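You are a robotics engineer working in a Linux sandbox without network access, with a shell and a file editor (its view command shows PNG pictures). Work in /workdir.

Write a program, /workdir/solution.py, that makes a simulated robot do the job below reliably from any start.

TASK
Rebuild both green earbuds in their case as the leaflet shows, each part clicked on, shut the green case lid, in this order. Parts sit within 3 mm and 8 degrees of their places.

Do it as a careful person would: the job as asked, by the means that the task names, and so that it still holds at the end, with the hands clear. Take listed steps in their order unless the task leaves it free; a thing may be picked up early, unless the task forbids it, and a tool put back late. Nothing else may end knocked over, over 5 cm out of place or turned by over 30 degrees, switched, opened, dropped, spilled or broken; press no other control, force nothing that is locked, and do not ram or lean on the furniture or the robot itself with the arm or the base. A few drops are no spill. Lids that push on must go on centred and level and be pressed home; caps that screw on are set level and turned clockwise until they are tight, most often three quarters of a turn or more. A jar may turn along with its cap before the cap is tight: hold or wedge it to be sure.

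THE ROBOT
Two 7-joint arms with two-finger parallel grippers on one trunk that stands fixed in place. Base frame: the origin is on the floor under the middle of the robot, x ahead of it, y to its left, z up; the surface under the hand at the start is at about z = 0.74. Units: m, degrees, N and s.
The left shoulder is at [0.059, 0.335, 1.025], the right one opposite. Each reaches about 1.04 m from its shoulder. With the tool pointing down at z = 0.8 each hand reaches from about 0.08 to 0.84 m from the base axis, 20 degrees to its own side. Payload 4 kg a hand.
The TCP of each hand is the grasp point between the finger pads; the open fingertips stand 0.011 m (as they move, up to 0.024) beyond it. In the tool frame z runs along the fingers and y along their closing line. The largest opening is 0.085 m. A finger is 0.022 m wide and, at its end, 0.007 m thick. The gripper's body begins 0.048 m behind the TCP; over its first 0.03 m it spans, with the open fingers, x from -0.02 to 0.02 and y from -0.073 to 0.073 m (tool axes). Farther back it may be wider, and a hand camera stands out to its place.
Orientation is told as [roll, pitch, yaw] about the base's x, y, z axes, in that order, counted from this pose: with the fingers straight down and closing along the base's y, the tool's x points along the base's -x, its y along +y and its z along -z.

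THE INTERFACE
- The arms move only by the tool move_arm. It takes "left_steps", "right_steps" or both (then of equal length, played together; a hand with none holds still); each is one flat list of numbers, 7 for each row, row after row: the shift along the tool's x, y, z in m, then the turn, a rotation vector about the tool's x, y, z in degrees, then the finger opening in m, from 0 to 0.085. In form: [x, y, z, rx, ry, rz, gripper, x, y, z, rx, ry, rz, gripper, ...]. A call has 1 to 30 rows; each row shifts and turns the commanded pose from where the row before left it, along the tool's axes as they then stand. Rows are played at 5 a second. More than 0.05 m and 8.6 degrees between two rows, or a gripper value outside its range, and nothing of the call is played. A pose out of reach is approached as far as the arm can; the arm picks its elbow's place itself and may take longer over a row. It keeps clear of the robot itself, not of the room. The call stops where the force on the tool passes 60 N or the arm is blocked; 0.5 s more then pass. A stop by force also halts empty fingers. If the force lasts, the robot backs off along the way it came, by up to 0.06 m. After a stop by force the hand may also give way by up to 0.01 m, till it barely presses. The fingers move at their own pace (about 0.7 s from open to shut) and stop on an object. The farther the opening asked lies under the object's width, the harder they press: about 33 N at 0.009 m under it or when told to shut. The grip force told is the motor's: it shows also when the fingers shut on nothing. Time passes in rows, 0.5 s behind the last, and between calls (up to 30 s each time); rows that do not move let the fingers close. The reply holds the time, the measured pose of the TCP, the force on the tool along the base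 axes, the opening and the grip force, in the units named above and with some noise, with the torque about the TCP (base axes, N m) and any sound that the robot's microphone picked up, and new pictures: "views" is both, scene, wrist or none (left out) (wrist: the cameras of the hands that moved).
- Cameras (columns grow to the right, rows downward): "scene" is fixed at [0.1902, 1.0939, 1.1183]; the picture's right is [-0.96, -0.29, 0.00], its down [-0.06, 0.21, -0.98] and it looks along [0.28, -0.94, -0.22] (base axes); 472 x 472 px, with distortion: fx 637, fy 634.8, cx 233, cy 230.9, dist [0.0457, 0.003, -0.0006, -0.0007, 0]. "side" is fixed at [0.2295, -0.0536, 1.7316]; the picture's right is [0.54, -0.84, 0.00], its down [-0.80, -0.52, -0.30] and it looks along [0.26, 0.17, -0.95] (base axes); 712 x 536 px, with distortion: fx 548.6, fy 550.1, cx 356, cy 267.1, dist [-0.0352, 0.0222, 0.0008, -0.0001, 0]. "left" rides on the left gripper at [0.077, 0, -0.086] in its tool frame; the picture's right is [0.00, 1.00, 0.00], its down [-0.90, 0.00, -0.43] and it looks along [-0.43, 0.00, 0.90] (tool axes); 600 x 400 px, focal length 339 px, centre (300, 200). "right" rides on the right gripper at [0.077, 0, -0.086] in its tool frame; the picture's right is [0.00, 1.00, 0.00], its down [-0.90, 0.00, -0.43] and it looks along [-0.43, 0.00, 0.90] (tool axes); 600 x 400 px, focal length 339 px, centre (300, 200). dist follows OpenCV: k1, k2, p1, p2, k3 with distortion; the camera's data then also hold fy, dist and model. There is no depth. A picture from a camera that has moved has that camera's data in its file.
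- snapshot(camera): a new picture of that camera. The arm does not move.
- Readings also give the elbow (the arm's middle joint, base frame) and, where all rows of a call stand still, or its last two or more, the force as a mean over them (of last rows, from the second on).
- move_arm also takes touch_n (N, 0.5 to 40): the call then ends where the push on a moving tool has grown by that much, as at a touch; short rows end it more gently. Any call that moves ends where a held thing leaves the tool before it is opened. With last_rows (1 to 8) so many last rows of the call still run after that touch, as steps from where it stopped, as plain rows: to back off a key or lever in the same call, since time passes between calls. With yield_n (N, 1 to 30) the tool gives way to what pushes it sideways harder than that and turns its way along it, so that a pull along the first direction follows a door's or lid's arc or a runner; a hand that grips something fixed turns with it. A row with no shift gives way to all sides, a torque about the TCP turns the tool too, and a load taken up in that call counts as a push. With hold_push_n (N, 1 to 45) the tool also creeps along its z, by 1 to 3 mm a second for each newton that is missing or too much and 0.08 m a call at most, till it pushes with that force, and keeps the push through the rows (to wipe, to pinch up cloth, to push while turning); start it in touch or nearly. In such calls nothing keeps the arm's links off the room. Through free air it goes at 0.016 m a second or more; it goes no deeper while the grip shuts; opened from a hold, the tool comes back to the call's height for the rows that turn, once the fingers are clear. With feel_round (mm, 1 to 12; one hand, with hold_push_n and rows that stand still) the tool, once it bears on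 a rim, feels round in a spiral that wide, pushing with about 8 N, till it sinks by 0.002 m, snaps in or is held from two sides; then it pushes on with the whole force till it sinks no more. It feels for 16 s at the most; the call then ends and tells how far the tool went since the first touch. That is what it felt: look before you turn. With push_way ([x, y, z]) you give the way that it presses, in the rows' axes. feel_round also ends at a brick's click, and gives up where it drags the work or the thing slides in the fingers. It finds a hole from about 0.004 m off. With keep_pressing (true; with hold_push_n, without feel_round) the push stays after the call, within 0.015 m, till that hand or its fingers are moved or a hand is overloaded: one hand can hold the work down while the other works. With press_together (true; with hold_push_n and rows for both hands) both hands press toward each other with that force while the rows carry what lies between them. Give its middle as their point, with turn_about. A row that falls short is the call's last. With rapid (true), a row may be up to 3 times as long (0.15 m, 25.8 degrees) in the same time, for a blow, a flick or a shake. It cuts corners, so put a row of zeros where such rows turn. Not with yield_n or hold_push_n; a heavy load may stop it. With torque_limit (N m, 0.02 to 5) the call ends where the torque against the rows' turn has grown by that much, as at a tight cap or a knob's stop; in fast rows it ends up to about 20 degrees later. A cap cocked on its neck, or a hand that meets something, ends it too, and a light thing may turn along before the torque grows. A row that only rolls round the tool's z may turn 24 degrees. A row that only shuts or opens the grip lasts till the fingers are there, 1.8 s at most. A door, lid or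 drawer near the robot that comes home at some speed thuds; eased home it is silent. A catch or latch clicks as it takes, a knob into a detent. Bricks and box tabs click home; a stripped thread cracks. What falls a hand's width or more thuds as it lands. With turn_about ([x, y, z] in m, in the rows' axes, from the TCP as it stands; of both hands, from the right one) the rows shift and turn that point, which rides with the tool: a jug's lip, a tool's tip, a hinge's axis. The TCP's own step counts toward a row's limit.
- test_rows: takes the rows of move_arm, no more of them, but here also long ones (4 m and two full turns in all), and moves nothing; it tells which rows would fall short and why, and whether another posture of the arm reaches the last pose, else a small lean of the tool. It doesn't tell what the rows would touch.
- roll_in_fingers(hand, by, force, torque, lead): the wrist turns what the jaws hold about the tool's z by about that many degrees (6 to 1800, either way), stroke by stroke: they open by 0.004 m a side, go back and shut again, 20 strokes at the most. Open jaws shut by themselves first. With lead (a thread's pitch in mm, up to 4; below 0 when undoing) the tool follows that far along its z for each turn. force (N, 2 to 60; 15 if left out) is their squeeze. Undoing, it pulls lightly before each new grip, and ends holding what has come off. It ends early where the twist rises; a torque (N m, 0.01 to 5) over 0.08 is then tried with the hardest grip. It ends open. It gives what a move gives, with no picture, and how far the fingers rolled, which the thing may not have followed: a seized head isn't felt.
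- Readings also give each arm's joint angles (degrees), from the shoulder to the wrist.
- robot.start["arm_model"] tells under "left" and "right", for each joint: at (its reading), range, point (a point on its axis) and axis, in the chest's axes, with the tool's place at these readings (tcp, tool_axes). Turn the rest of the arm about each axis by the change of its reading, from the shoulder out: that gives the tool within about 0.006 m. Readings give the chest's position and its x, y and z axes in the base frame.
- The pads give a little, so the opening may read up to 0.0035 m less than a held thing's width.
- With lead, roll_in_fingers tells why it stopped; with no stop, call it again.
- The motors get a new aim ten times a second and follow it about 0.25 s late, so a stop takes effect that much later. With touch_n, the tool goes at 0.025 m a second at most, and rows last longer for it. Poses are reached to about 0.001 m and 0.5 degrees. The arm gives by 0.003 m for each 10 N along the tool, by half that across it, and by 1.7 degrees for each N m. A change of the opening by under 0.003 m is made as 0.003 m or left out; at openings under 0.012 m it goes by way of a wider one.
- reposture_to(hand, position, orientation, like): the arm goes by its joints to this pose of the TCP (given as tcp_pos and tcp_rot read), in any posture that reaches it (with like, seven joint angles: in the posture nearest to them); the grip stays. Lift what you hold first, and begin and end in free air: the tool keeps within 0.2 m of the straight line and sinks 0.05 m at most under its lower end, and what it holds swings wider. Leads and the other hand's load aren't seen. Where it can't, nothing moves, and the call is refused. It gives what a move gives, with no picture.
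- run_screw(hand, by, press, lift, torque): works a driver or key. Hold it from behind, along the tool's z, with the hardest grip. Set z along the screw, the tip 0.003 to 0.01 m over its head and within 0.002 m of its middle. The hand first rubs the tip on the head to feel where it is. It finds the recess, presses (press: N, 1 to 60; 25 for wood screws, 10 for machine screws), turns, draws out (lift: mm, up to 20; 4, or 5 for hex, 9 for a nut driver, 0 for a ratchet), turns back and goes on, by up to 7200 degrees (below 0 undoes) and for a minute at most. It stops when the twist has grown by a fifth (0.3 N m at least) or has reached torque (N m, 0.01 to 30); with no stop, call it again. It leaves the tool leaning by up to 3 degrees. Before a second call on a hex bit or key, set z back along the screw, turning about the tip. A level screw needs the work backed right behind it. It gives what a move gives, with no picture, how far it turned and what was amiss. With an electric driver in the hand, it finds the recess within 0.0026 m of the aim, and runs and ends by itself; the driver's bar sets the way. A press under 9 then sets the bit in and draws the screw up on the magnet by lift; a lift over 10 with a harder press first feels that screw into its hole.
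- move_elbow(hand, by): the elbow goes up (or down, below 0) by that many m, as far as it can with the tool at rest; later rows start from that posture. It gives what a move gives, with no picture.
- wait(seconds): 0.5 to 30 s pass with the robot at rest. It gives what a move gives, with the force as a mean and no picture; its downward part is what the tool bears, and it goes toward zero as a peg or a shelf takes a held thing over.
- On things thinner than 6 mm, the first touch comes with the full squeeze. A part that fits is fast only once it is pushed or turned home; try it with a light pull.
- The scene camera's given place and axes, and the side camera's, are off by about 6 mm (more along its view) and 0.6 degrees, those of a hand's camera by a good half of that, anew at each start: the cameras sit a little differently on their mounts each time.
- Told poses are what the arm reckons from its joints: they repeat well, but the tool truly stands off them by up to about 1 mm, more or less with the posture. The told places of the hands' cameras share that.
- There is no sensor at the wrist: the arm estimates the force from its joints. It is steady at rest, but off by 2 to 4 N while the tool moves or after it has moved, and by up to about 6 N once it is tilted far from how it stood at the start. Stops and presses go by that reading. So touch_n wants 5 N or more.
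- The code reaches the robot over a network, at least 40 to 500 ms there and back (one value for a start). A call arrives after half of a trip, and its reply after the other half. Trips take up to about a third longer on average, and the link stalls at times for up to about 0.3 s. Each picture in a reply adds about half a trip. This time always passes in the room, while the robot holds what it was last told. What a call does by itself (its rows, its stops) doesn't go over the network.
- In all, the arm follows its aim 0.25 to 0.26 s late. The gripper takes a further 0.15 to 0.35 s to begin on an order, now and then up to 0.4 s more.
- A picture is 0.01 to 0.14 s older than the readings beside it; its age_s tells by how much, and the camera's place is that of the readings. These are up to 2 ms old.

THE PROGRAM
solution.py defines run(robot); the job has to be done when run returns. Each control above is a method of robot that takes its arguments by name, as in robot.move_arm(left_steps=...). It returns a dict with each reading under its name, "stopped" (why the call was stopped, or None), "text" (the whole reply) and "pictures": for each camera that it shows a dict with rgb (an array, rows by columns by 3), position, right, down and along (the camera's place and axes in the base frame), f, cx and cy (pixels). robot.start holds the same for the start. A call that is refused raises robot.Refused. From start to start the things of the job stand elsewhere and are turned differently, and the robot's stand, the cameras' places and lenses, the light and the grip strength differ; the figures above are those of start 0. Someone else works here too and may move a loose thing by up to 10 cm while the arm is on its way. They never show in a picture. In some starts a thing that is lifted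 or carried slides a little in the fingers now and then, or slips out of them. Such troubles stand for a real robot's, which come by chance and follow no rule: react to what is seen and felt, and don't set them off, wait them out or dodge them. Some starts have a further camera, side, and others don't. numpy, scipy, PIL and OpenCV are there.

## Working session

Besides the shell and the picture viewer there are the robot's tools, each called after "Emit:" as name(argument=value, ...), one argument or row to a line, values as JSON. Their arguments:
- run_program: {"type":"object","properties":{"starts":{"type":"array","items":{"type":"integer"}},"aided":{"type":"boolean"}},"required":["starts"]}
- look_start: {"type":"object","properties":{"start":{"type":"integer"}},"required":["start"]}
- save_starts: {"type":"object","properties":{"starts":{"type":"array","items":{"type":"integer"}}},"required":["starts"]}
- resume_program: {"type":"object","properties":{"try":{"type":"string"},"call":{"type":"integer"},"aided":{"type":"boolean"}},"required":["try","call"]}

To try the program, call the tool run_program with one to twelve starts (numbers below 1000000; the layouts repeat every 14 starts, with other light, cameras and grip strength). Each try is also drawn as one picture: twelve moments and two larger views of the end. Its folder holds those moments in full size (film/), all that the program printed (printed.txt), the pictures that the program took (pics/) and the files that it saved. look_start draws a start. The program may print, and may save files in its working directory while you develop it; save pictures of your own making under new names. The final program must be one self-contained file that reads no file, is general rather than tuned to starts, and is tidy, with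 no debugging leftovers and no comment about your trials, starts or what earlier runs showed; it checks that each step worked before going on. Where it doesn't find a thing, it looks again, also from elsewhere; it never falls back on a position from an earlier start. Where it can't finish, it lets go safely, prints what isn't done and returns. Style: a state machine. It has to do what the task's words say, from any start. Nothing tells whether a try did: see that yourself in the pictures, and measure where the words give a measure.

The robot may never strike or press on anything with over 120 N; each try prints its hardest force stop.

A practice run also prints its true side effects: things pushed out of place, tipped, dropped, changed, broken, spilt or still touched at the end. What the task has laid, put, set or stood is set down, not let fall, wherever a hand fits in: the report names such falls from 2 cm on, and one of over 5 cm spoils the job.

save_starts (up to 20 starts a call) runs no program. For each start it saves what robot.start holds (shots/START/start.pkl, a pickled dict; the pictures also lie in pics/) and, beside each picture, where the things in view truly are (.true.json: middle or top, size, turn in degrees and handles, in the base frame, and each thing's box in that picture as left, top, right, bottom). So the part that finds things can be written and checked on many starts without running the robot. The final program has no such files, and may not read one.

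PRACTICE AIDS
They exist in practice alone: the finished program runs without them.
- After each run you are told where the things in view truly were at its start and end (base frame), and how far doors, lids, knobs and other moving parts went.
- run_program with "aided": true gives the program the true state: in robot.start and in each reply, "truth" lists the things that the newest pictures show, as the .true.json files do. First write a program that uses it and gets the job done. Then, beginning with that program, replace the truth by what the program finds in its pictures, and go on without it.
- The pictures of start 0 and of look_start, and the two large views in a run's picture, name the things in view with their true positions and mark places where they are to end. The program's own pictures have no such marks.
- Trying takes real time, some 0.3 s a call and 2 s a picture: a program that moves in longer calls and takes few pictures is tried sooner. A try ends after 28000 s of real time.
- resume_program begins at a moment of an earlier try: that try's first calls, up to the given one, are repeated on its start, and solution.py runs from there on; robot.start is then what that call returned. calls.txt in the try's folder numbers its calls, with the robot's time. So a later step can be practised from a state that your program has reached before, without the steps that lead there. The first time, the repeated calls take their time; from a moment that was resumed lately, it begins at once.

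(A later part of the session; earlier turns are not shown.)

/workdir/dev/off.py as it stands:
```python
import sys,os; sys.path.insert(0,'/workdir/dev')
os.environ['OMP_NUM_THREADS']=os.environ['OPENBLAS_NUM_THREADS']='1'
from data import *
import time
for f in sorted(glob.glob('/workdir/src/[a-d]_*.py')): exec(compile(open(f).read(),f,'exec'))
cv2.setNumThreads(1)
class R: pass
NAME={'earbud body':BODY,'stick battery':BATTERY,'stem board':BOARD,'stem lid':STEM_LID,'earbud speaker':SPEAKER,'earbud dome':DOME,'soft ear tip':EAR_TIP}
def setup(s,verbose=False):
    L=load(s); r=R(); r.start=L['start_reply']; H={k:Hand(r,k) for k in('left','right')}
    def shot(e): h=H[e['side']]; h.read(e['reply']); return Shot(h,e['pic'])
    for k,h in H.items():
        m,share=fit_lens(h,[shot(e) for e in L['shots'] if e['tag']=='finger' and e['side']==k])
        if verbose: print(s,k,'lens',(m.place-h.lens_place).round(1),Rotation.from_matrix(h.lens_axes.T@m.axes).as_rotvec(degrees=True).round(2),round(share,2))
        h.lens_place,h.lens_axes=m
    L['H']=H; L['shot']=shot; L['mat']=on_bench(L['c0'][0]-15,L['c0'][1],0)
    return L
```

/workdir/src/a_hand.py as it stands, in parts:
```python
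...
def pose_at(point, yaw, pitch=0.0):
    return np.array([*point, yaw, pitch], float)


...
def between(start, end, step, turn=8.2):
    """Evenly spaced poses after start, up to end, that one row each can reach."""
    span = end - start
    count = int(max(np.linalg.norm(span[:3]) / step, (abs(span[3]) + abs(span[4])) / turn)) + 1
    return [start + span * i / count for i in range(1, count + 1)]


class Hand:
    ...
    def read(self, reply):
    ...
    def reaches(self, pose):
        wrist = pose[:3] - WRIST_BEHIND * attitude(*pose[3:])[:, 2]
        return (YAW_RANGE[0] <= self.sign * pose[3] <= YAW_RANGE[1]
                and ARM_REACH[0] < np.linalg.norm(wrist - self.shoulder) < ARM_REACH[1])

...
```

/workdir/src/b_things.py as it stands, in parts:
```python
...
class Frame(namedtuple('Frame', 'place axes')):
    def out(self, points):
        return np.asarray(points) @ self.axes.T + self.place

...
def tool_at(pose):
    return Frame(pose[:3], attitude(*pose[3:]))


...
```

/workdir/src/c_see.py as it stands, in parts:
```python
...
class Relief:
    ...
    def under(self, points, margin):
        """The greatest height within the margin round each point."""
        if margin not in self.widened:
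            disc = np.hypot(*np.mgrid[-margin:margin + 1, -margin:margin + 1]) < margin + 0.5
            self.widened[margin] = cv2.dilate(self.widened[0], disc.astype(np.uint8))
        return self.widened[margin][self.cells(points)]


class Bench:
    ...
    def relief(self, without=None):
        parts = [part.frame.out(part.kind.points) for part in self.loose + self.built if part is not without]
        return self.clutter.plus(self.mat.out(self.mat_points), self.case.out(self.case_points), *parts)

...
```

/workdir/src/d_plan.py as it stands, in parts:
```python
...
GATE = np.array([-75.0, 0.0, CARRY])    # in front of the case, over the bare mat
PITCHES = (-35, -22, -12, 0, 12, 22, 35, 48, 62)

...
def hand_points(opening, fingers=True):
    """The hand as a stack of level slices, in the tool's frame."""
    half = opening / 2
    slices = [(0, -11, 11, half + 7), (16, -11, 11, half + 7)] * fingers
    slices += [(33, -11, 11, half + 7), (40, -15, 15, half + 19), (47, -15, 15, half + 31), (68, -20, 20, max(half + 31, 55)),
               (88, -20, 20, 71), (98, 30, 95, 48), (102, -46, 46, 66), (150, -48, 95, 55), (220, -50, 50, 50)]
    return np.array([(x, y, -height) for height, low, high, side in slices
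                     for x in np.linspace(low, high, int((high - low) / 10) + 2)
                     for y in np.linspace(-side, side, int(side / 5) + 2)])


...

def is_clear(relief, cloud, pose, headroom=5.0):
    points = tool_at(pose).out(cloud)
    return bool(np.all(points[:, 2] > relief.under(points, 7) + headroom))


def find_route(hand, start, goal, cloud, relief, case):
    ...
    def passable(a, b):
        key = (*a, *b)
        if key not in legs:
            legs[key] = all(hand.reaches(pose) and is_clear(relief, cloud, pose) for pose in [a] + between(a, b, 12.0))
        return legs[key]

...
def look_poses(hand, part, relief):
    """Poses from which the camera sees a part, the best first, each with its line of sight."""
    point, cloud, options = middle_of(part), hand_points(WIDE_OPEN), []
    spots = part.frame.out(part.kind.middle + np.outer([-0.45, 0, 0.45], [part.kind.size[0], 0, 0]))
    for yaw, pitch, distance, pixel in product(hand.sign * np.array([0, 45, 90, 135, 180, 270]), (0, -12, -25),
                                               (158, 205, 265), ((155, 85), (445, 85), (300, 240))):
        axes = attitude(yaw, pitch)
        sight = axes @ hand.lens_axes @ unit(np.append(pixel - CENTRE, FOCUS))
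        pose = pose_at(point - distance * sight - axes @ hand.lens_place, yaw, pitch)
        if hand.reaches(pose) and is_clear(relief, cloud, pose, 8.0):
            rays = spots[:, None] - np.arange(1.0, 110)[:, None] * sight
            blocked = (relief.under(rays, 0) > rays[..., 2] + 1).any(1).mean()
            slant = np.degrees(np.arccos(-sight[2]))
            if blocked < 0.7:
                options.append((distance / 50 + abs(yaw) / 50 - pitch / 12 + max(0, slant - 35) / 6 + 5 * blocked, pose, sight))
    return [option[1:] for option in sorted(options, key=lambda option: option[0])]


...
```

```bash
    """The grips with which an upright part can go straight into its seat, the best first."""
    kind, recipe, floor = part.kind, part.kind.recipe, part.frame.place[2]
    yaws = np.arange(0, 360, 15.0) if kind.round else part.frame.yaw + np.arange(0, 360, kind.symmetry)
    options = []
    for yaw, narrowing in product(hand.own_yaw(yaws), (0, 2.5)):
        opening = max(recipe.opening - narrowing, 12)
        pose = pose_at(part.frame.place - attitude(yaw, recipe.pitch) @ grip_point(kind), yaw, recipe.pitch)
        pads = tool_at(shifted(pose, -recipe.lift * UP)).out(pad_points(recipe.squeeze + 2, opening))
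        room = [margin for margin in (1, 2, 4) if np.all(relief.under(pads, margin) < np.maximum(pads[:, 2] - 0.7, floor + 0.1))]
        if room and hand.reaches(pose) and is_clear(relief, hand_points(opening, False), pose, 3.0):
            level = Frame(part.frame.place, spin('z', yaw))
            grip = Grip(hand, pose, opening, recipe.squeeze, floor, recipe.lift, tool_at(pose).seeing(level))
            options.append((abs(yaw) / 90 + narrowing / 2 - len(room), grip))
    return [grip for _, grip in sorted(options, key=lambda option: option[0])]


def closing_yaws(part):
    """The headings of the hand that close the fingers squarely on a part."""
    if not part.kind.round:
        return part.frame.yaw + np.arange(0, 360, 180 if part.kind is BODY else 90)
    lean = part.frame.axes[:, 2]
    if 12 < part.frame.tilt < 168:
        return np.degrees(np.arctan2(lean[1], lean[0])) + np.array([0, 180])
    return np.arange(0, 360, 30.0)


def flanks_of(part, yaw):
    """Where the two pads meet a part, and the width that they close to."""
    across, ahead = attitude(yaw)[:, 1], -attitude(yaw)[:, 0]
    handle = part.kind.points[part.kind.handle]
    points = part.frame.out(handle)
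    flanks = [points[side * points @ across > (side * points @ across).max() - 0.5] for side in (-1, 1)]
    if np.ptp(points @ ahead) < 12 or part.kind.round:
        flanks = [flank - np.outer((flank - flank.mean(0)) @ ahead, ahead) for flank in flanks]
    return flanks, np.ptp(points @ across), np.ptp(handle, axis=0)[np.argmax(np.abs(across @ part.frame.axes))]


def best_release(part, pose):
    """The lean at which to set a part down that was taken at this pose, and how far it is from ideal."""
    held = tool_at(pose).seeing(part.frame)
    options = []
    for pitch in PITCHES:
        frame = Frame(np.zeros(3), attitude(0, pitch)).carrying(held)
        drop = frame.out(part.kind.hull)[:, 2].min() + PAD_HALF * abs(np.sin(np.radians(pitch)))
        flaw = 0.012 * frame.tilt + 0.06 * max(0, frame.tilt - 30) + 0.12 * max(0, drop - 2) + 0.006 * abs(pitch)
        options.append((flaw + 9 * (drop > 19), pitch))
    return min(options)


def moving_grips(hand, part, relief):
    """Grips for taking a part, however it lies, to an open spot: (worth, grip, lean for setting it down)."""
    kind, options = part.kind, []
    relief = relief.plus(part.frame.out(kind.points[~kind.handle]))
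    floor = relief.under(part.frame.out(kind.hull), 0).min()
    for yaw in hand.own_yaw(closing_yaws(part)):
        flanks, span, width = flanks_of(part, yaw)
        middles = [flank.mean(0) for flank in flanks]
        if abs(middles[0][2] - middles[1][2]) > 0.4 * span + 0.5:
            continue
        squeeze = width - (3.2 if width > 8 else 1.3)
        places = np.mean(middles, 0) * [1, 1, 0] - np.outer(np.arange(-21, 21.1, 1.5), attitude(yaw)[:, 0])
        for pitch, (slack, margin, price) in product(PITCHES, ((8, 2, 0.0), (7, 1, 0.5), (4.5, 1, 1.1))):
            if kind is BOARD and pitch == 0:
                continue
            axes, opening = attitude(yaw, pitch), span + slack
            pads = places[:, None] + pad_points(span, opening) @ axes.T
            under, corner = relief.under(pads, margin), -pads[0, :, 2].min()
            lift = min(kind.recipe.lift, 1.3 if pitch else np.inf)
            heights = np.maximum((under + 0.7 * (under > floor + 0.1) - pads[..., 2]).max(1), floor + corner + lift)
            tips = places + heights[:, None] * UP
            seen = [(flank - tips[:, None]) @ axes for flank in flanks]
            inside = [np.minimum(-points[..., 2], PAD_HALF - np.abs(points[..., 0])) for points in seen]
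            depth = np.minimum(*[side.max(1) for side in inside])
            worths = np.minimum(depth, 3) + np.minimum(*[(side > 0).mean(1) for side in inside]) - price - 0.006 * abs(pitch)
            for i in np.argsort(-worths)[:14:2]:
                pose = pose_at(tips[i], yaw, pitch)
                if depth[i] > 0.8 and hand.reaches(pose):
                    flaw, release = best_release(part, pose)
                    on_floor = heights[i] < floor + corner + lift + 0.05
                    grip = Grip(hand, pose, opening, squeeze, floor if on_floor else None, lift, tool_at(pose).seeing(part.frame))
                    options.append((worths[i] - flaw, grip, release))
    return options


def open_spots(bench, relief, room):
    """Places with an even floor all round them, the handiest first."""
    heights = relief.plus(bench.mat.out(PRINTS[0] + UP)).widened[0]
    spots = []
    for floor in (MAT_TOP, BENCH):
        clearing = cv2.distanceTransform((np.abs(heights - floor) < 0.1).astype(np.uint8), cv2.DIST_L2, 5)
        for x, y in product(range(-180, 1, 10), range(-160, 161, 10)):
            spot = bench.case.out([x, y, floor - BENCH])
            if clearing[relief.cells(spot)] > room:
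                cost = np.hypot(x - GATE[0], y) / 100 + 1.2 * (floor == BENCH) - min(clearing[relief.cells(spot)], 36) / 25
                spots.append((cost, spot))
    return [spot for _, spot in sorted(spots, key=lambda spot: spot[0])]


def release_poses(hand, kind, held, pitch, bench, relief):
    """Poses that set a held part down on an open spot, handy for taking it again, the best first."""
    cloud, options, spots = hand_points(34, False), [], []
    for spot in open_spots(bench, relief, max(23.5, kind.size[0] / 2 + 6)):
        if len(spots) < 8 and all(np.linalg.norm(spot - other) > 25 for other in spots):
            spots.append(spot)
    for (rank, spot), yaw in product(enumerate(spots), hand.own_yaw(np.arange(0, 360, 30.0))):
        frame = Frame(np.zeros(3), attitude(yaw, pitch)).carrying(held)
        lowest_point = min(frame.out(kind.hull)[:, 2].min(), -PAD_HALF * abs(np.sin(np.radians(pitch))))
        pose = pose_at(spot - [*frame.out(kind.middle)[:2], lowest_point], yaw, pitch)
        heading = 0 if kind.round else wrap(frame.yaw, kind.symmetry)
        if hand.reaches(pose) and is_clear(relief, cloud, pose, 3.0):
            options.append((rank / 3 + abs(heading) / 60 + abs(yaw) / 400, pose))
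    return [pose for _, pose in sorted(options, key=lambda option: option[0])]


def lid_pushing_pose(case, angle, gap=0.0):
    """Where the edge of the shut fingertips lies on the back of the lid at this angle."""
    return pose_at(case.out(spin('y', angle) @ [-48, 0, LID_DEPTH + 1 + gap] + HINGE + [PAD_HALF, 0, 0]), case.yaw)
E
cat > src/e_job.py <<'E'


# --------------------------------------------------------------------------------------- the job

PARK = np.array([350.0, 450.0, 975.0])
SURVEY = [(x, y, 260) for y in (110, -110, -330) for x in (-270, -140, -10)]
WIDER_SURVEY = SURVEY + [(x, y, 300) for y in (230, 40, -40, -230, -400) for x in (-200, -60, 60)]
MOST_SETBACKS, MOST_MOVES, MOST_SEARCHES = 9, 8, 4


class Job:
    """The state machine. Each state is a method that does one step, checks it and returns the next."""

    def __init__(self, robot):
        self.robot = robot
        self.hands = [Hand(robot, 'left'), Hand(robot, 'right')]
        self.hand = self.hands[0]
        self.steps = list(product(LEAFLET_ORDER, WELLS))
        self.bench = self.part = self.grip = None
        self.mats = {}
        self.lid_shut = False
        self.setbacks = self.moves = self.searches = 0
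        self.chance = np.random.default_rng(0)

    def run(self):
        state = self.wake
        while state:
            try:
                state = state()
            except (Setback, self.robot.Refused) as setback:
                print(f'{state.__name__}: {setback}')
                self.setbacks += 1
                state = self.recover if self.setbacks <= MOST_SETBACKS else self.finish if state != self.finish else None
        for kind, well in self.steps:
            print(f"Not done: the {kind.name} of the {'left' if well > 0 else 'right'} earbud.")
        print('Both earbuds are built and the lid is shut.' if self.lid_shut else 'Not done: shutting the lid.')

    # ------------------------------------------------------------------------------ moving about

    def route(self, hand, start, goal, opening, grip=None):
        cloud = hand_points(opening)
        if grip:
            cloud = np.vstack([cloud, grip.held.out(self.part.kind.hull)])
        return find_route(hand, start, goal, cloud, self.bench.relief(without=grip and self.part), self.bench.case)

    def travel(self, goal, opening=None):
        """Goes up, across and down to the goal, if there is a way that the arm can take."""
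        hand = self.hand
        route = self.route(hand, hand.pose, goal, opening or hand.opening, self.grip)
        if not (route and hand.can(route + [goal])):
            return False
        if route[0][2] > hand.pose[2] + 1:
            hand.go(route[0], step=15.0)
        if opening is not None and opening != hand.asked:
            hand.jaws(opening)
        hand.go(*route[1:], goal)
        return True

    def reach(self, goal, opening=None):
        if not self.travel(goal, opening):
            raise Setback(f'the {self.hand.side} hand has no clear way')

    def park(self):
        goal = pose_at(PARK * [1, self.hand.sign, 1], 0)
        if not (self.bench and self.travel(goal)):
            self.hand.go(at_least(self.hand.pose, BENCH + 100), goal)

    def take_over(self, hand):
        if hand is not self.hand:
            self.park()
            self.hand = hand
        if hand in self.mats:
            self.bench.mat = self.mats[hand]

    def look(self):
        return Shot(self.hand).sort_colours(self.bench)

    def gate(self, well, pitch=0.0):
        return pose_at(self.bench.case.out(GATE + [0, well, 0]), self.bench.case.yaw, pitch)

    # ------------------------------------------------------------------------------ getting ready

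    def wake(self):
        """Brings each arm into the posture that leaves its wrist the most room."""
        for hand in self.hands:
            if hand.reply[hand.side + '_joint angles'][1] < 0:
                hand.read(self.robot.reposture_to(hand=hand.side, position=list(hand.tcp / 1000), orientation=[0, 0, 0],
                                                  like=USUAL_POSTURE))
        return self.find_mat

    def find_mat(self):
        patches = [red_patch(Shot(hand)) for hand in self.hands]
        guesses = [np.vstack(found).mean(0) for found in [[patch for patch in patches if patch is not None]] if found]
        guesses += [np.array(place, float) for place in product((550, 400, 700), (0, 250, -250))]
        self.hand = self.hands[1]
        for guess in guesses:
            for _ in range(3):
                self.take_over(self.hands[int(guess[1] < -150)])
                pose = lens_over(self.hand, np.array([guess[0] - 125, guess[1], BENCH + 350]))
                if pose is None:
                    break
                self.hand.go(pose)
                patch = red_patch(Shot(self.hand))
                if patch is None:
                    break
                middle, size, angle = cv2.minAreaRect(patch)
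                guess = np.array(middle)
                if np.abs(np.sort(size) - MAT_SIZE).max() < 20:
                    self.bench = Bench(on_bench(*middle, wrap(angle, 90)))
                    return self.calibrate
        raise Setback('the red mat is nowhere in sight')

    def calibrate(self):
        """Finds each camera's true mount from the fingers in its picture, then measures the mat with it."""
        for hand in sorted(self.hands, key=lambda hand: hand is not self.hand):
            self.take_over(hand)
            case, shots = self.bench.case, []
            hand.go(pose_at(case.out([-90, 80 * hand.sign, 76]), 0))
            for opening in (22, 50, WIDE_OPEN):
                hand.jaws(opening)
                shots.append(Shot(hand))
            mount, share = fit_lens(hand, shots)
            if share < 0.6:
                raise Setback(f'the {hand.side} fingers do not show clearly')
            hand.lens_place, hand.lens_axes = mount
            shots = []
            for place in ((-125, 110, 240), (-140, 40, 330), (-140, -90, 260)):
                hand.go(lens_over(hand, case.out(np.multiply(place, [1, hand.sign, 1]))))
                shots.append(Shot(hand))
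            mat, share = fit_outline(shots, MAT_RING, self.bench.mat, (9, 6, 4, 2, 2), True)
            if share < 0.5:
                raise Setback("the mat's edges do not show clearly")
            self.mats[hand], self.bench = mat, Bench(mat)
        return self.survey

    def survey(self):
        """Looks over the whole bench for parts and for what is in the way; more widely each time."""
        self.searches += 1
        places = [self.bench.case.out(place) for place in (SURVEY if self.searches == 1 else WIDER_SURVEY)]
        relief, shots = self.bench.relief(), []
        for hand in sorted(self.hands, key=lambda hand: hand is not self.hand):
            self.take_over(hand)
            for place in places:
                jitter = self.chance.uniform(-25, 25, 3) * (self.searches > 2)
                pose = lens_over(hand, place + jitter, relief)
                if hand.sign * (place[1] - self.bench.case.place[1]) > 0 and pose is not None and self.travel(pose, WIDE_OPEN):
                    shots.append(self.look())
        self.bench.map_clutter(shots)
        self.bench.loose = find_parts(shots, self.bench)
        return self.choose

    # --------------------------------------------------------------------------- fetching a part

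    def choose(self):
        """Picks a part for the next step of the leaflet, and the hand that is to fetch it."""
        if not self.steps:
            return self.shut_lid
        kind, loose = self.steps[0][0], self.bench.loose
        wanted = [step[0] for step in self.steps]
        parts = [part for part in loose if part.kind is kind][:wanted.count(kind)]
        parts = parts or [part for part in loose[::-1] if part.kind.mark == kind.mark and part.match < np.inf
                          and sum(other.kind is part.kind for other in loose) > wanted.count(part.kind)]
        if not parts:
            print(f'No {kind.name} is in sight.')
            return self.survey if self.searches < MOST_SEARCHES else self.finish

        def effort(choice):
            part, hand = choice
            distance = np.linalg.norm((middle_of(part) - hand.shoulder)[:2])
            direct = distance < ARM_REACH[1] - 25 and serves_case(hand, kind, self.bench.case)
            return distance / 300 + 2 * (not direct) + 0.6 * (hand is not self.hand)

        self.part, hand = min(product(parts, self.hands), key=effort)
        self.take_over(hand)
        return self.study

    def note(self, part):
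        """Puts newer knowledge of the chosen part in the place of the old; None if it is gone."""
        self.bench.loose = [part] * bool(part) + [other for other in self.bench.loose if other is not self.part]
        self.part = part

    def study(self):
        """Looks at the chosen part closely from three sides."""
        shots, sights = [], []
        for pose, sight in look_poses(self.hand, self.part, self.bench.relief(without=self.part)):
            if len(shots) < 3 and all(sight @ other < 0.9 for other in sights) and self.travel(pose, WIDE_OPEN):
                shots.append(self.look())
                sights.append(sight)
        if len(shots) < 2:
            self.take_over(self.hands[self.hand is self.hands[0]])
            raise Setback(f'there is no good view of the {self.part.kind.name}')
        part, self.upright = examine(self.part, shots, self.bench)
        if part.score < 5 or part.match < (0.5 if self.upright or part.kind is not BOARD else 0.15):
            self.note(None)
            raise Setback(f'the {part.kind.name} is no longer where it was seen')
        self.note(part)
        return self.plan if part.kind is self.steps[0][0] else self.choose

    def plan(self):
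        """Finds a grip that goes straight into the case, or else one that brings the part into the open."""
        part, (kind, well) = self.part, self.steps[0]
        relief = self.bench.relief(without=part)
        hands = sorted(self.hands, key=lambda hand: hand is not self.hand)
        for hand in hands:
            if self.upright and serves_case(hand, kind, self.bench.case):
                for grip in recipe_grips(hand, part, relief)[:8]:
                    if self.is_workable(grip, self.gate(well, kind.recipe.pitch)):
                        return self.begin(grip, None)
        self.moves += 1
        if self.moves > MOST_MOVES:
            return self.finish
        options = [option for hand in hands for option in moving_grips(hand, part, relief)]
        options.sort(key=lambda option: 0.5 * (option[1].hand is not self.hand) - option[0]
                     + self.chance.normal(0, 0.2 * self.setbacks))
        options = (option for option in options if is_clear(relief, hand_points(option[1].opening, False), option[1].pose, 3.0))
        for _, (_, grip, pitch) in zip(range(25), options):
            for release in release_poses(grip.hand, kind, grip.held, pitch, self.bench, relief)[:5]:
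                if self.is_workable(grip, release):
                    return self.begin(grip, release)
        raise Setback(f'no grip fits the {kind.name} where it lies')

    def is_workable(self, grip, goal):
        hand = grip.hand
        there = self.route(hand, hand.pose, grip.pose, grip.opening)
        onward = there and self.route(hand, grip.pose, goal, grip.opening, grip)
        return bool(onward) and hand.can([*there, grip.pose, *onward, goal])

    def begin(self, grip, release):
        if grip.hand is not self.hand:
            self.take_over(grip.hand)
            self.moves += release is None
            return self.study
        self.planned, self.release = grip, release
        return self.grasp

    def grasp(self):
        """Has a last look from just above, goes down round the part, grips and lifts it."""
        hand, grip, part = self.hand, self.planned, self.part
        self.reach(shifted(grip.pose, 16 * UP), grip.opening)
        shot = self.look()
        seen, shift, turn = fit_shifted(part, [shot.evidence(middle_of(part))], np.eye(3)[:2], UP)
        if seen.match < 0.3 * part.match or np.linalg.norm(shift) > 3.5:
            raise Setback(f'the {part.kind.name} has moved')
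        pose = grip.pose.copy()
        if self.upright:
            pose[:2] += shift / 2
        hand.settle(shifted(pose, 3.5 * UP), along=0.8)
        if grip.floor is None:
            hand.go(pose, step=1.0, touch_n=6)
        else:
            if not hand.touch(grip.lift + 7):
                raise Setback('the fingers met no floor')
            level = hand.pose[2] + drawn_back(grip.opening)
            if level > pose[2] - grip.lift + 1.2:
                raise Setback('the fingers came down on something')
            if grip.lift:
                hand.settle(pose_at([*pose[:2], level + grip.lift], *pose[3:]), across=0.5, along=0.3)
        slip = (pose - hand.pose)[:3] @ hand.axes[:, 0]
        hand.jaws(grip.squeeze)
        if not hand.holds():
            raise Setback(f'the fingers missed the {part.kind.name}')
        self.grip = grip._replace(held=Frame(grip.held.place + [slip, 0, 0], grip.held.axes))
        hand.go(shifted(hand.pose, 12 * UP), step=4.0)
        if not hand.holds():
            raise Setback(f'the {part.kind.name} slipped from the fingers')
        return self.bring if self.release is None else self.set_down

    def set_down(self):
        """Stands the held part on an open spot."""
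        hand, grip = self.hand, self.grip
        self.reach(shifted(self.release, 9 * UP))
        hand.touch(13)
        hand.ease()
        frame = tool_at(hand.pose).carrying(grip.held)
        hand.jaws(grip.opening + 2)
        self.grip = None
        self.note(self.part._replace(frame=frame))
        hand.go(shifted(hand.pose, 22 * UP), step=6.0)
        return self.study

    # ------------------------------------------------------------------------------ putting it in

    def bring(self):
        """Carries the part to the front of the case and checks how it sits in the fingers."""
        hand, (kind, well) = self.hand, self.steps[0]
        self.reach(self.gate(well, kind.recipe.pitch))
        shot = self.look()
        meant = self.part._replace(frame=shot.tool.carrying(self.grip.held))
        seen, (shift,), tilt = fit_shifted(meant, [shot.evidence(middle_of(meant))], meant.frame.axes.T[:1], shot.tool.axes[:, 1])
        if not hand.holds() or seen.match < 0.3 or abs(shift) > 2.5:
            raise Setback(f'the {kind.name} does not sit in the fingers as it should')
        self.grip = self.grip._replace(held=shot.tool.seeing(meant.frame._replace(place=(meant.frame.place + seen.frame.place) / 2)))
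        return self.insert

    def measure_case(self, well, pitch=0.0):
        hand, bench = self.hand, self.bench
        place = bench.case.out([-80, well, 0]) - attitude(bench.case.yaw, pitch) @ hand.lens_place
        hand.go(pose_at([*place[:2], BENCH + CARRY + 2], bench.case.yaw, pitch), step=20.0)
        case, share = fit_outline([Shot(hand)], CASE_RING, bench.case, (4, 3, 2, 2), CASE_RING[:, 0] < 20)
        if share < 0.45:
            raise Setback("the case's rim does not show clearly")
        bench.case = case

    def insert(self):
        """Lowers the part into its seat and pushes it in as far as the fingers can follow."""
        hand, (kind, well) = self.hand, self.steps[0]
        self.measure_case(well, kind.recipe.pitch)
        seated = seating_pose(kind, well, self.bench.case, self.grip.held.place)
        hand.go(at_least(seated, hand.pose[2]), shifted(seated, 6 * UP), step=10.0)
        hand.settle(shifted(seated, 6 * UP), across=0.25, along=0.8)
        hand.sounds = ''
        hand.touch(10)
        hand.press(kind.recipe.push)
        hand.ease()
        hand.jaws(kind.recipe.release)
        self.grip = None
        hand.go(at_least(hand.pose, BENCH + CARRY), step=6.0)
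        return self.confirm if 'snap' in hand.sounds else self.press_home

    def press_home(self):
        """Presses on the part with the shut fingers."""
        hand, (kind, well) = self.hand, self.steps[0]
        top = kind.seat[1] + kind.size[2]
        pose = pose_at(self.bench.case.out([kind.seat[0] - 9 * (kind is BODY), well, top]), self.bench.case.yaw)
        hand.jaws(0)
        hand.go(at_least(pose, BENCH + CARRY + 2), shifted(pose, 5 * UP), step=10.0)
        hand.settle(shifted(pose, 5 * UP), across=0.6, along=0.8)
        hand.touch(9)
        hand.press(4 if kind is BODY else 22)
        height = hand.pose[2] - pose[2]
        hand.go(at_least(hand.pose, BENCH + CARRY), step=6.0)
        if 'snap' in hand.sounds or kind is BODY and -1.8 < height < 0.6:
            return self.confirm
        raise Setback(f'the {kind.name} did not go home')

    def confirm(self):
        kind, well = self.steps.pop(0)
        self.note(None)
        self.bench.built.append(Part(kind, self.bench.case.carrying(Frame(np.array([kind.seat[0], well, kind.seat[1]]), np.eye(3))), 0, 0))
        self.hand.go(self.gate(well), step=20.0)
        self.setbacks = self.moves = self.searches = 0
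        return self.choose

    def shut_lid(self):
        """Pushes the lid over from behind until its catch clicks."""
        case = self.bench.case
        behind = lid_pushing_pose(case, LID_OPEN, 14)
        self.take_over(min(self.hands, key=lambda hand: np.linalg.norm(hand.shoulder - behind[:3])))
        hand = self.hand
        self.reach(self.gate(0))
        hand.jaws(0)
        hand.go(at_least(hand.pose, BENCH + 92), at_least(behind, BENCH + 92), behind)
        hand.sounds = ''
        for angle in (LID_OPEN, 90, 75, 60, 45, 30, 20, 10, 5):
            hand.play(hand.rows([lid_pushing_pose(case, angle)], 4.0), touch_n=12)
        hand.touch(12)
        hand.press(10)
        height = hand.pose[2] - RIM_TOP - LID_DEPTH
        hand.go(at_least(hand.pose, BENCH + 92), step=10.0)
        if 'click' not in hand.sounds or abs(height) > 1.5:
            raise Setback('the lid did not click shut')
        self.lid_shut = True
        return self.finish

    # ----------------------------------------------------------------------------- after setbacks

    def recover(self):
        hand = self.hand
        hand.ease()
        if self.grip and hand.holds():
            hand.go(at_least(hand.pose, BENCH + CARRY), step=8.0)
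            relief = self.bench.relief(without=self.part)
            self.release = release_poses(hand, self.part.kind, self.grip.held, self.grip.pose[4], self.bench, relief)[0]
            return self.set_down
        self.grip = None
        if hand.asked < 20:
            hand.jaws(hand.opening + 4)
        hand.go(at_least(hand.pose, BENCH + CARRY), step=8.0)
        if not self.bench:
            return self.wake
        return self.calibrate if len(self.mats) < 2 else self.choose

    def finish(self):
        self.hand.jaws(30)
        self.park()


def run(robot):
    Job(robot).run()
E
cat > dev/trace.py <<'E'


# ---- development tracing (not part of the final program)
import functools, pickle, time, traceback, builtins
SHORT={'earbud body':BODY,'stick battery':BATTERY,'stem board':BOARD,'stem lid':STEM_LID,'earbud speaker':SPEAKER,'earbud dome':DOME,'soft ear tip':EAR_TIP}
class T: log=None; job=None; pics=0; calls=0; keep=[]
def P(*a): builtins.print(*a,file=T.log,flush=True)
def print(*a): P('!!',*a); builtins.print(*a)
def rel(p): return np.round(np.asarray(p)[:3]-T.job.bench.mat.out(CASE_ON_MAT),1) if T.job.bench else np.round(p,1)
def ps(p): return f'{rel(p)} y{p[3]:.0f} p{p[4]:.0f}'
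def truth_near(point,kind=None):
    c=[t for t in T.job.hand.reply.get('truth',[]) if t['name'] in SHORT and (kind is None or SHORT[t['name']] is kind)]
    if not c: return ''
    t=min(c,key=lambda t:np.linalg.norm(1000*np.array(t['centre'])-point)); return f"| true {t['name'][-7:]} {rel(1000*np.array(t['centre']))} y{t['yaw']} T{t['tilt']}"
def pt(p): return f'{p.kind.name} {rel(middle_of(p))} y{p.frame.yaw:.0f} t{p.frame.tilt:.0f} s{p.score:.0f} m{p.match:.2f}'
def after(owner,name,show):
    f=getattr(owner,name) if owner else globals()[name]
    @functools.wraps(f)
    def g(*a,**k):
        r=f(*a,**k); show(r,*a,**k); return r
    setattr(owner,name,g) if owner else globals().__setitem__(name,g)
def hs(h): return f"{ps(h.pose)} f{h.push:.1f} o{h.opening:.1f} g{h.squeeze:.0f} {h.sounds.strip()}"
def _pic(r,h): T.pics+=1
after(Hand,'picture',_pic)
after(Hand,'touch',lambda r,h,d:P('    touch',r,hs(h)))
after(Hand,'press',lambda r,h,d:P('    press',hs(h)))
after(Hand,'jaws',lambda r,h,o:o<60 and h.pose[2]<775 and P(f'    jaws {o:.1f}',hs(h)))
after(None,'examine',lambda r,*a:P('    seen',pt(r[0]),r[1],len(a[1]),f'pic{T.pics}',truth_near(middle_of(r[0]))))
after(None,'fit_shifted',lambda r,*a:P('    shifted',f'm{r[0].match:.2f} s{r[0].score:.0f}',r[1].round(2),f'turn {r[2]:.1f} pic{T.pics}',truth_near(middle_of(r[0]),r[0].kind)))
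after(None,'find_parts',lambda r,*a:P('    found','; '.join(f"{p.kind.name[-5:]}{rel(middle_of(p))[:2].round().astype(int)}{p.match:.1f}" for p in r)))
after(None,'fit_outline',lambda r,*a:P('    outline',rel(r[0].place)[:2],f'{r[0].yaw:.1f} {r[1]:.2f} pic{T.pics}'))
after(Job,'begin',lambda r,j,g,rl:P('    grip',g.hand.side,ps(g.pose),f'o{g.opening:.1f} sq{g.squeeze:.1f} floor {g.floor} held',g.held.place.round(1),'->',rl is not None and ps(rl)))
def _state(name):
    f=getattr(Job,name)
    @functools.wraps(f)
    def g(j):
        if name not in('choose','plan','confirm'): P(f"{name} {j.hand.side[0]} {j.steps[0][0].name if j.steps else ''} call {T.calls} t{j.hand.reply['time']:.0f} cpu{time.process_time():.0f}")
        if name=='confirm' and 'truth' in j.robot.start: j.hand.picture(); k,w=j.steps[0]; P('    done',f'pic{T.pics}',truth_near(j.bench.case.out([k.seat[0],w,k.seat[1]]),k))
        return f(j)
    setattr(Job,name,g)
for _n in [n for n in 'wake find_mat calibrate survey choose study plan grasp set_down bring insert press_home confirm shut_lid recover finish take_out reseat inspect search_near'.split() if hasattr(Job,n)]: _state(_n)
class Counted:
    def __init__(s,r): s.r=r
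    def __getattr__(s,n):
        f=getattr(s.r,n)
        if n in('start','Refused'): return f
        def g(*a,**k): T.calls+=1; return f(*a,**k)
        return g
def run(robot):
    np.set_printoptions(suppress=True,linewidth=200); T.log=open('log.txt','w'); T.job=Job(Counted(robot))
    try: T.job.run()
    except Exception: print(traceback.format_exc()[-1500:])
    P('end call',T.calls,'cpu',round(time.process_time()))
E
cat > dev/build.sh <<'E'
cd /workdir; if [ "$1" = final ]; then cat src/[a-e]_*.py > solution.py; else cat src/[a-e]_*.py dev/trace.py > solution.py; fi; python3 -m py_compile solution.py && rm -rf __pycache__
E
sh dev/build.sh; cat > dev/t12.py <<'E'
from off import *
import pickle
np.set_printoptions(suppress=True,linewidth=200)
K={k.name:k for k in LEAFLET_ORDER}
def job(s):
    L=load(s); r=R(); r.start=L['start_reply']; H=[Hand(r,k) for k in('left','right')]; D=pickle.load(open(f'/tmp/bench{s}.pkl','rb'))
    B=Bench(Frame(*D['mat'])); B.clutter=Relief(B.clutter.corner,D['clutter']); out=''
    B.loose=[Part(K[n],Frame(*f),0,0) for t,n,f,sc,m,fl in D['looks']]
    for (t,n,f,sc,m,flat),part in zip(D['looks'],B.loose):
        t0=time.time(); rl=B.relief(without=part); nl=[len(look_poses(h,part,rl)) for h in H]
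        if flat and any(serves_case(h,part.kind,B.case) and recipe_grips(h,part,rl) for h in H) and max(nl)>5: continue
        o=sorted([o for h in H for o in moving_grips(h,part,rl)],key=lambda o:-o[0]); o=[x for x in o[:200] if is_clear(rl,hand_points(x[1].opening,False),x[1].pose,3.0)]
        out+=f"\n{s%14} {n[-7:]} {(middle_of(part)-L['c0'])[:2].round()} T{t['tilt']} {flat} {nl} "
        if o:
            w,g,p=o[0]; rp=release_poses(g.hand,part.kind,g.held,p,B,rl); out+=f"w{w:.1f} {g.hand.side[0]} z{g.pose[2]-740:.1f} dy{wrap(g.pose[3]-part.frame.yaw):.0f} p{g.pose[4]:.0f}>{p} o{g.opening:.0f} {'F' if g.floor else '-'} {g.held.out(part.kind.middle)[::2].round()} "+(f"{(rp[0][:2]-L['c0'][:2]).round()} y{rp[0][3]:.0f}" if rp else 'NO SPOT')+f' {time.time()-t0:.0f}s'
        else: out+='NONE'
    return out
if __name__=='__main__':
    from multiprocessing import Pool
    print(''.join(Pool(2).map(job,[int(a) for a in sys.argv[1:]] or STARTS)))
E
cd dev; python3 t11.py | grep extra; python3 t12.py
```

```text
    extra speaker [-95.   7.  10.] s4 m0.25

0 ear tip [  16. -392.] T123 False [0, 64] w-0.1 r z5.4 dy-90 p22>-35 o20 F [-5. -2.] [-64.  20.] y0 0s
0 m board [-21. -82.] T9 False [103, 132] w3.2 l z6.3 dy0 p12>22 o14 F [-9. -3.] [-70.  20.] y0 1s
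0 ear tip [ 92. -38.] T0 True [41, 42] w2.3 r z11.0 dy-120 p62>62 o20 F [-10.  -3.] [-61.  28.] y-90 1s
1 m board [ 12. 103.] T0 False [120, 127] w1.3 l z6.3 dy0 p12>12 o14 F [-13.  -2.] [-73. -19.] y0 0s
1 battery [ -60. -105.] T0 True [67, 157] w3.8 l z4.9 dy90 p0>0 o29 F [-7. -1.] [-59. -27.] y90 1s
1 m board [  8. -70.] T14 False [45, 134] w3.0 r z9.1 dy-180 p12>22 o14 - [1. 1.] [-58. -19.] y0 1s
1 dome [ 81. 111.] T18 False [92, 89] w3.3 r z5.8 dy-7 p12>0 o26 - [-6. -4.] [-66. -19.] y0 0s
2 ud body [81. 68.] T10 False [81, 40] w3.1 l z5.1 dy0 p0>0 o18 F [25. -1.] [-35. -50.] y0 1s
2 battery [-27.  59.] T0 False [141, 107] w2.2 r z13.1 dy90 p48>35 o29 F [-10.  -1.] [-60.   9.] y-90 0s
2 m board [-26. -59.] T32 False [128, 139] w3.0 l z12.6 dy90 p48>12 o28 - [-9. -2.] [-60. -10.] y90 0s
3 ud body [ 43. 119.] T0 True [77, 45] w3.7 l z5.1 dy0 p0>0 o18 F [12. -2.] [  2. 150.] y0 0s
3 m board [-25.  85.] T22 False [100, 94] w1.9 l z8.1 dy0 p22>12 o14 F [-6. -1.] [-66.  10.] y0 1s
3 tem lid [ 1. 77.] T9 False [85, 77] w3.6 l z7.7 dy0 p0>0 o17 - [ 0. -1.] [-60.  10.] y0 1s
3 speaker [128. 137.] T0 True [33, 9] w3.5 l z3.6 dy-0 p-12>-12 o20 F [ 6. -1.] [-54.  10.] y0 1s
3 tem lid [100. -15.] T0 True [5, 36] w3.2 r z3.6 dy-0 p-12>-12 o17 F [ 9. -1.] [-51.  10.] y0 1s
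3 m board [ -24. -113.] T0 False [36, 142] w1.6 r z6.3 dy0 p12>12 o14 F [-19.  -4.] [-80.  10.] y0 0s
4 ud body [-101. -172.] T0 False [143, 159] w3.8 l z4.7 dy0 p0>0 o18 - [12. -2.] [ -37. -150.] y0 1s
4 battery [36. 62.] T0 True [122, 51] w3.3 l z4.9 dy0 p0>0 o14 F [13. -1.] [-46. -20.] y0 1s
4 ear tip [-103.  -26.] T0 False [154, 149] w4.0 l z4.7 dy0 p0>0 o20 - [-3. -3.] [-62. -20.] y0 2s
4 battery [-18. -62.] T11 False [134, 129] w3.3 l z7.7 dy0 p0>0 o14 - [-0.  0.] [-59. -20.] y0 1s
4 m board [ -37. -104.] T90 False [143, 149] w2.0 r z11.9 dy90 p-35>22 o28 - [10. -2.] [-59. -29.] y-90 1s
4 tem lid [  24. -123.] T0 True [104, 137] w3.8 l z5.3 dy90 p0>0 o32 F [-3. -2.] [-59. -23.] y90 1s
5 ud body [ 70. 184.] T0 False [95, 11] w3.9 l z5.1 dy0 p0>0 o18 F [10. -2.] [ -40. -150.] y0 1s
5 m board [ 7. 75.] T12 False [122, 65] w2.1 l z10.0 dy0 p12>0 o14 - [-18.  -1.] [-78.  30.] y0 1s
5 dome [-108.  143.] T23 False [159, 93] w3.7 l z5.5 dy-179 p22>0 o26 - [-3. -5.] [-63.  30.] y0 1s
5 m board [  3. -70.] T0 False [85, 110] NONE
6 battery [36. 61.] T0 True [77, 77] w3.4 l z4.9 dy0 p0>0 o14 F [ 9. -1.] [-52. -20.] y0 1s
6 battery [ -79. -117.] T90 False [76, 159] w-0.2 r z9.0 dy-90 p22>-35 o28 F [-10.  -2.] [-61. -13.] y-90 1s
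6 m board [-10. -63.] T10 False [62, 131] w1.2 r z10.6 dy0 p-35>-22 o13 - [6. 0.] [-55. -20.] y0 1s
7 battery [32. 66.] T180 False [107, 51] w-2.8 l z14.6 dy0 p62>-35 o14 F [-5.  8.] [-78. -60.] y0 1s
7 m board [-26.  59.] T32 False [145, 92] w2.3 l z8.6 dy-90 p22>48 o28 - [-9. -1.] [-69. -67.] y90 0s
7 tem lid [  19. -128.] T0 True [105, 139] w3.8 l z5.3 dy90 p0>0 o32 F [-3. -2.] [-69. -63.] y90 1s
8 m board [-39.  59.] T0 True [122, 143] w1.8 l z6.3 dy90 p-12>-12 o28 F [ 9. -1.] [-60.   9.] y90 1s
8 tem lid [-4. 81.] T7 False [118, 130] w3.7 l z7.7 dy90 p0>0 o32 - [ 1. -1.] [-60.   2.] y90 1s
8 m board [-21. -77.] T14 False [64, 147] w2.1 l z6.3 dy-180 p-12>-22 o13 F [14. -5.] [-45.   0.] y0 1s
8 ear tip [-66. 125.] T0 False [152, 153] w3.8 l z6.0 dy60 p0>0 o20 F [ 6. -2.] [-54.   0.] y0 1s
9 ud body [ 60. 102.] T0 False [113, 34] w3.9 l z5.1 dy0 p0>0 o18 F [10. -2.] [-39. 150.] y0 0s
9 battery [-23.  69.] T0 False [149, 85] w3.7 l z7.7 dy90 p0>0 o29 - [-3. -1.] [-49. 147.] y90 1s
9 speaker [29. 57.] T0 False [122, 58] w3.5 l z7.9 dy121 p-12>-12 o20 - [ 6. -1.] [-43. 150.] y0 1s
9 dome [-102.   38.] T0 False [160, 132] w3.8 l z4.7 dy-0 p0>0 o26 - [-3. -6.] [-52. 150.] y0 2s
9 battery [ -78. -118.] T90 False [152, 159] w0.6 l z10.7 dy90 p-22>35 o28 - [10.  0.] [-49. 158.] y90 1s
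9 m board [ -8. -73.] T15 False [124, 124] w3.0 r z9.1 dy180 p12>12 o14 - [1. 1.] [ -47. -150.] y0 1s
10 ud body [-83. 203.] T7 False [119, 84] w3.4 l z5.1 dy-180 p0>0 o18 F [-12.   0.] [-49. -50.] y180 1s
10 tem lid [ -6. 106.] T0 False [120, 97] w3.8 l z5.3 dy90 p0>0 o32 F [ 4. -1.] [-61.   4.] y90 1s
10 m board [-22. -81.] T9 False [64, 142] w2.6 l z6.6 dy0 p-12>-22 o14 - [ 9. -2.] [-52.  -0.] y0 1s
10 dome [-70. -95.] T0 False [79, 156] w3.5 l z7.6 dy32 p-12>-12 o26 F [ 7. -4.] [-53.  -0.] y0 1s
11 ud body [-113.  154.] T9 False [155, 129] w3.6 l z1.1 dy0 p0>0 o18 F [16. -5.] [-43.  40.] y0 1s
11 ud body [108. -67.] T0 True [34, 60] NONE
11 tem lid [12. 64.] T0 False [123, 97] w4.0 l z5.3 dy90 p0>0 o32 F [-3. -4.] [-60.  -3.] y90 1s
11 dome [-110. -128.] T20 False [124, 158] w3.7 l z6.6 dy-173 p22>0 o26 - [-7. -6.] [-67.   0.] y0 1s
11 battery [-38. -62.] T0 True [120, 143] w3.8 l z4.9 dy90 p0>0 o29 F [ 2. -1.] [-60.   2.] y90 1s
11 m board [ -30. -128.] T21 False [93, 158] w3.2 l z6.7 dy0 p12>22 o14 - [-5. -3.] [-66.   0.] y0 1s
11 tem lid [  13. -103.] T0 True [79, 144] w3.8 l z5.3 dy90 p0>0 o32 F [-3. -2.] [-60.  -3.] y90 1s
12 ud body [  63. -105.] T0 False [50, 107] w3.9 l z5.1 dy0 p0>0 o18 F [10. -2.] [-60.  70.] y0 1s
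12 ud body [ 95. 235.] T0 True [53, 7] NONE
12 battery [-36.  61.] T0 True [142, 130] w3.8 l z4.9 dy90 p0>0 o29 F [ 8. -1.] [-60.  -3.] y90 1s
12 tem lid [ 19. 126.] T0 True [139, 83] w3.8 l z5.3 dy90 p0>0 o32 F [-3. -2.] [-60. -13.] y90 1s
12 battery [ -9. -73.] T17 False [95, 137] w3.3 l z7.7 dy0 p0>0 o14 - [-2. -0.] [-62. -10.] y0 1s
12 m board [ 18. -83.] T8 False [78, 128] w3.1 l z6.3 dy-180 p-12>-12 o14 F [ 4. -1.] [-56. -10.] y0 1s
13 ud body [69. 35.] T0 False [51, 57] NONE
13 tem lid [ 16. 124.] T0 False [117, 82] w3.7 l z5.3 dy0 p0>0 o17 F [ 5. -2.] [-55.   0.] y0 1s
13 m board [ -42. -106.] T34 False [63, 155] NONE
13 speaker [137. -45.] T0 True [8, 47] w3.5 r z3.0 dy0 p0>0 o20 F [-3. -0.] [-63.   0.] y0 1s
```

```bash
cd /workdir; python3 - <<'E'
p='src/d_plan.py'; s=open(p).read()
s=s.replace('''                     for x in np.linspace(low, high, int((high - low) / 10) + 2)
                     for y in np.linspace(-side, side, int(side / 5) + 2)])''','''                     for x in np.linspace(low, high, int((high - low) / 9) + 2)
                     for y in np.linspace(-side, side, int(side / 4.5) + 2)])''')
s=s.replace('''def is_clear(relief, cloud, pose, headroom=5.0):
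    points = tool_at(pose).out(cloud)
    return bool(np.all(points[:, 2] > relief.under(points, 7) + headroom))
''','''def keeps_off(relief, points, margin):
    return np.all(points[..., 2] > relief.under(points, margin) + margin, axis=-1)


def is_clear(relief, cloud, pose, margin=WIDE_BERTH):
    return keeps_off(relief, tool_at(pose).out(cloud), margin)
''')
s=s.replace("PITCHES = (","WIDE_BERTH, CLOSE_BERTH = 7, 4\nPITCHES = (")
s=s.replace("is_clear(relief, cloud, pose, 8.0)","is_clear(relief, cloud, pose)").replace("pose, 3.0)","pose, CLOSE_BERTH)")
s=s.replace("""        flaw = 0.012 * frame.tilt + 0.06 * max(0, frame.tilt - 30) + 0.12 * max(0, drop - 2) + 0.006 * abs(pitch)
        options.append((flaw + 9 * (drop > 19), pitch))""","""        flaw = np.interp(frame.tilt, (0, 30, 58, 115, 135), (0, 0.35, 3, 3.2, 6)) + np.interp(drop, (2, 18, 21), (0, 2, 9))
        options.append((flaw + 0.006 * abs(pitch), pitch))""")
s=s.replace("""            for i in np.argsort(-worths)[:14:2]:
                pose = pose_at(tips[i], yaw, pitch)
                if depth[i] > 0.8 and hand.reaches(pose):""","""            fitting = np.flatnonzero(depth > 0.8)
            fitting = fitting[keeps_off(relief, tips[fitting, None] + hand_points(opening, False) @ axes.T, CLOSE_BERTH)]
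            for i in fitting[np.argsort(-worths[fitting])][:12:2]:
                pose = pose_at(tips[i], yaw, pitch)
                if hand.reaches(pose):""")
s=s.replace("""            legs[key] = all(hand.reaches(pose) and is_clear(relief, cloud, pose) for pose in [a] + between(a, b, 12.0))""",
"""            legs[key] = all(hand.reaches(pose) and is_clear(relief, cloud, pose) for pose in [a] + between(a, b, 12.0))""")
open(p,'w').write(s)
p='src/e_job.py'; s=open(p).read()
s=s.replace("""        options = (option for option in options if is_clear(relief, hand_points(option[1].opening, False), option[1].pose, 3.0))
        for _, (_, grip, pitch) in zip(range(25), options):""","""        for _, grip, pitch in options[:60]:""")
open(p,'w').write(s)
E
cd dev; sed -i 's/; o=\[x for x in o\[:200\].*$//' t12.py; python3 t12.py 42 47 48 49 53 54 55 44 | grep -v "w3\.[0-9] . z[0-9.]* dy[-0-9]* p0>0"
```

```text
0 ear tip [  16. -392.] T123 False [0, 65] w0.7 r z2.0 dy-90 p0>-22 o20 F [-1. -3.] [-60.  20.] y0 0s
0 m board [-21. -82.] T9 False [103, 132] w3.2 l z6.3 dy0 p12>22 o14 F [-9. -3.] [-70.  20.] y0 1s
5 m board [ 7. 75.] T12 False [123, 66] w2.1 l z10.0 dy0 p12>0 o14 - [-18.  -1.] [-78.  30.] y0 1s
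5 dome [-108.  143.] T23 False [159, 93] w3.7 l z5.5 dy-179 p22>0 o26 - [-3. -5.] [-63.  30.] y0 0s
5 m board [  3. -70.] T0 False [86, 111] NONE
6 battery [ -79. -117.] T90 False [76, 158] w0.1 l z4.9 dy0 p0>0 o12 F [-17.  -2.] [-77. -20.] y0 1s
6 m board [-10. -63.] T10 False [63, 132] w1.5 r z9.1 dy0 p12>22 o14 - [3. 2.] [-57. -20.] y0 1s
7 battery [32. 66.] T180 False [106, 51] w-0.9 l z14.6 dy90 p62>-12 o29 F [-10.  -1.] [-69. -70.] y90 1s
7 m board [-26.  59.] T32 False [145, 92] w2.3 l z8.6 dy-90 p22>48 o28 - [-9. -1.] [-69. -67.] y90 0s
11 ud body [108. -67.] T0 True [34, 60] NONE
11 tem lid [12. 64.] T0 False [123, 97] w4.0 l z5.3 dy90 p0>0 o32 F [-8. -4.] [-60.  -8.] y90 1s
11 dome [-110. -128.] T20 False [124, 158] w3.7 l z6.6 dy-173 p22>0 o26 - [-7. -6.] [-67.   0.] y0 1s
11 m board [ -30. -128.] T21 False [93, 158] w3.2 l z6.7 dy0 p12>22 o14 - [-5. -3.] [-66.   0.] y0 1s
12 m board [ 18. -83.] T8 False [79, 129] w3.1 l z6.3 dy-180 p-12>-12 o14 F [ 4. -1.] [-56. -10.] y0 1s
13 ud body [69. 35.] T0 False [52, 58] NONE
13 m board [ -42. -106.] T34 False [63, 155] NONE
2 ud body [81. 68.] T10 False [81, 40] w3.2 l z7.4 dy0 p12>22 o18 F [8. 3.] [-51. -50.] y0 0s
2 battery [-27.  59.] T0 False [141, 107] w2.2 r z13.1 dy90 p48>35 o29 F [-10.  -1.] [-60.   9.] y-90 1s
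2 m board [-26. -59.] T32 False [128, 139] w3.0 l z12.6 dy90 p48>12 o28 - [-9. -2.] [-60. -10.] y90 1s
```

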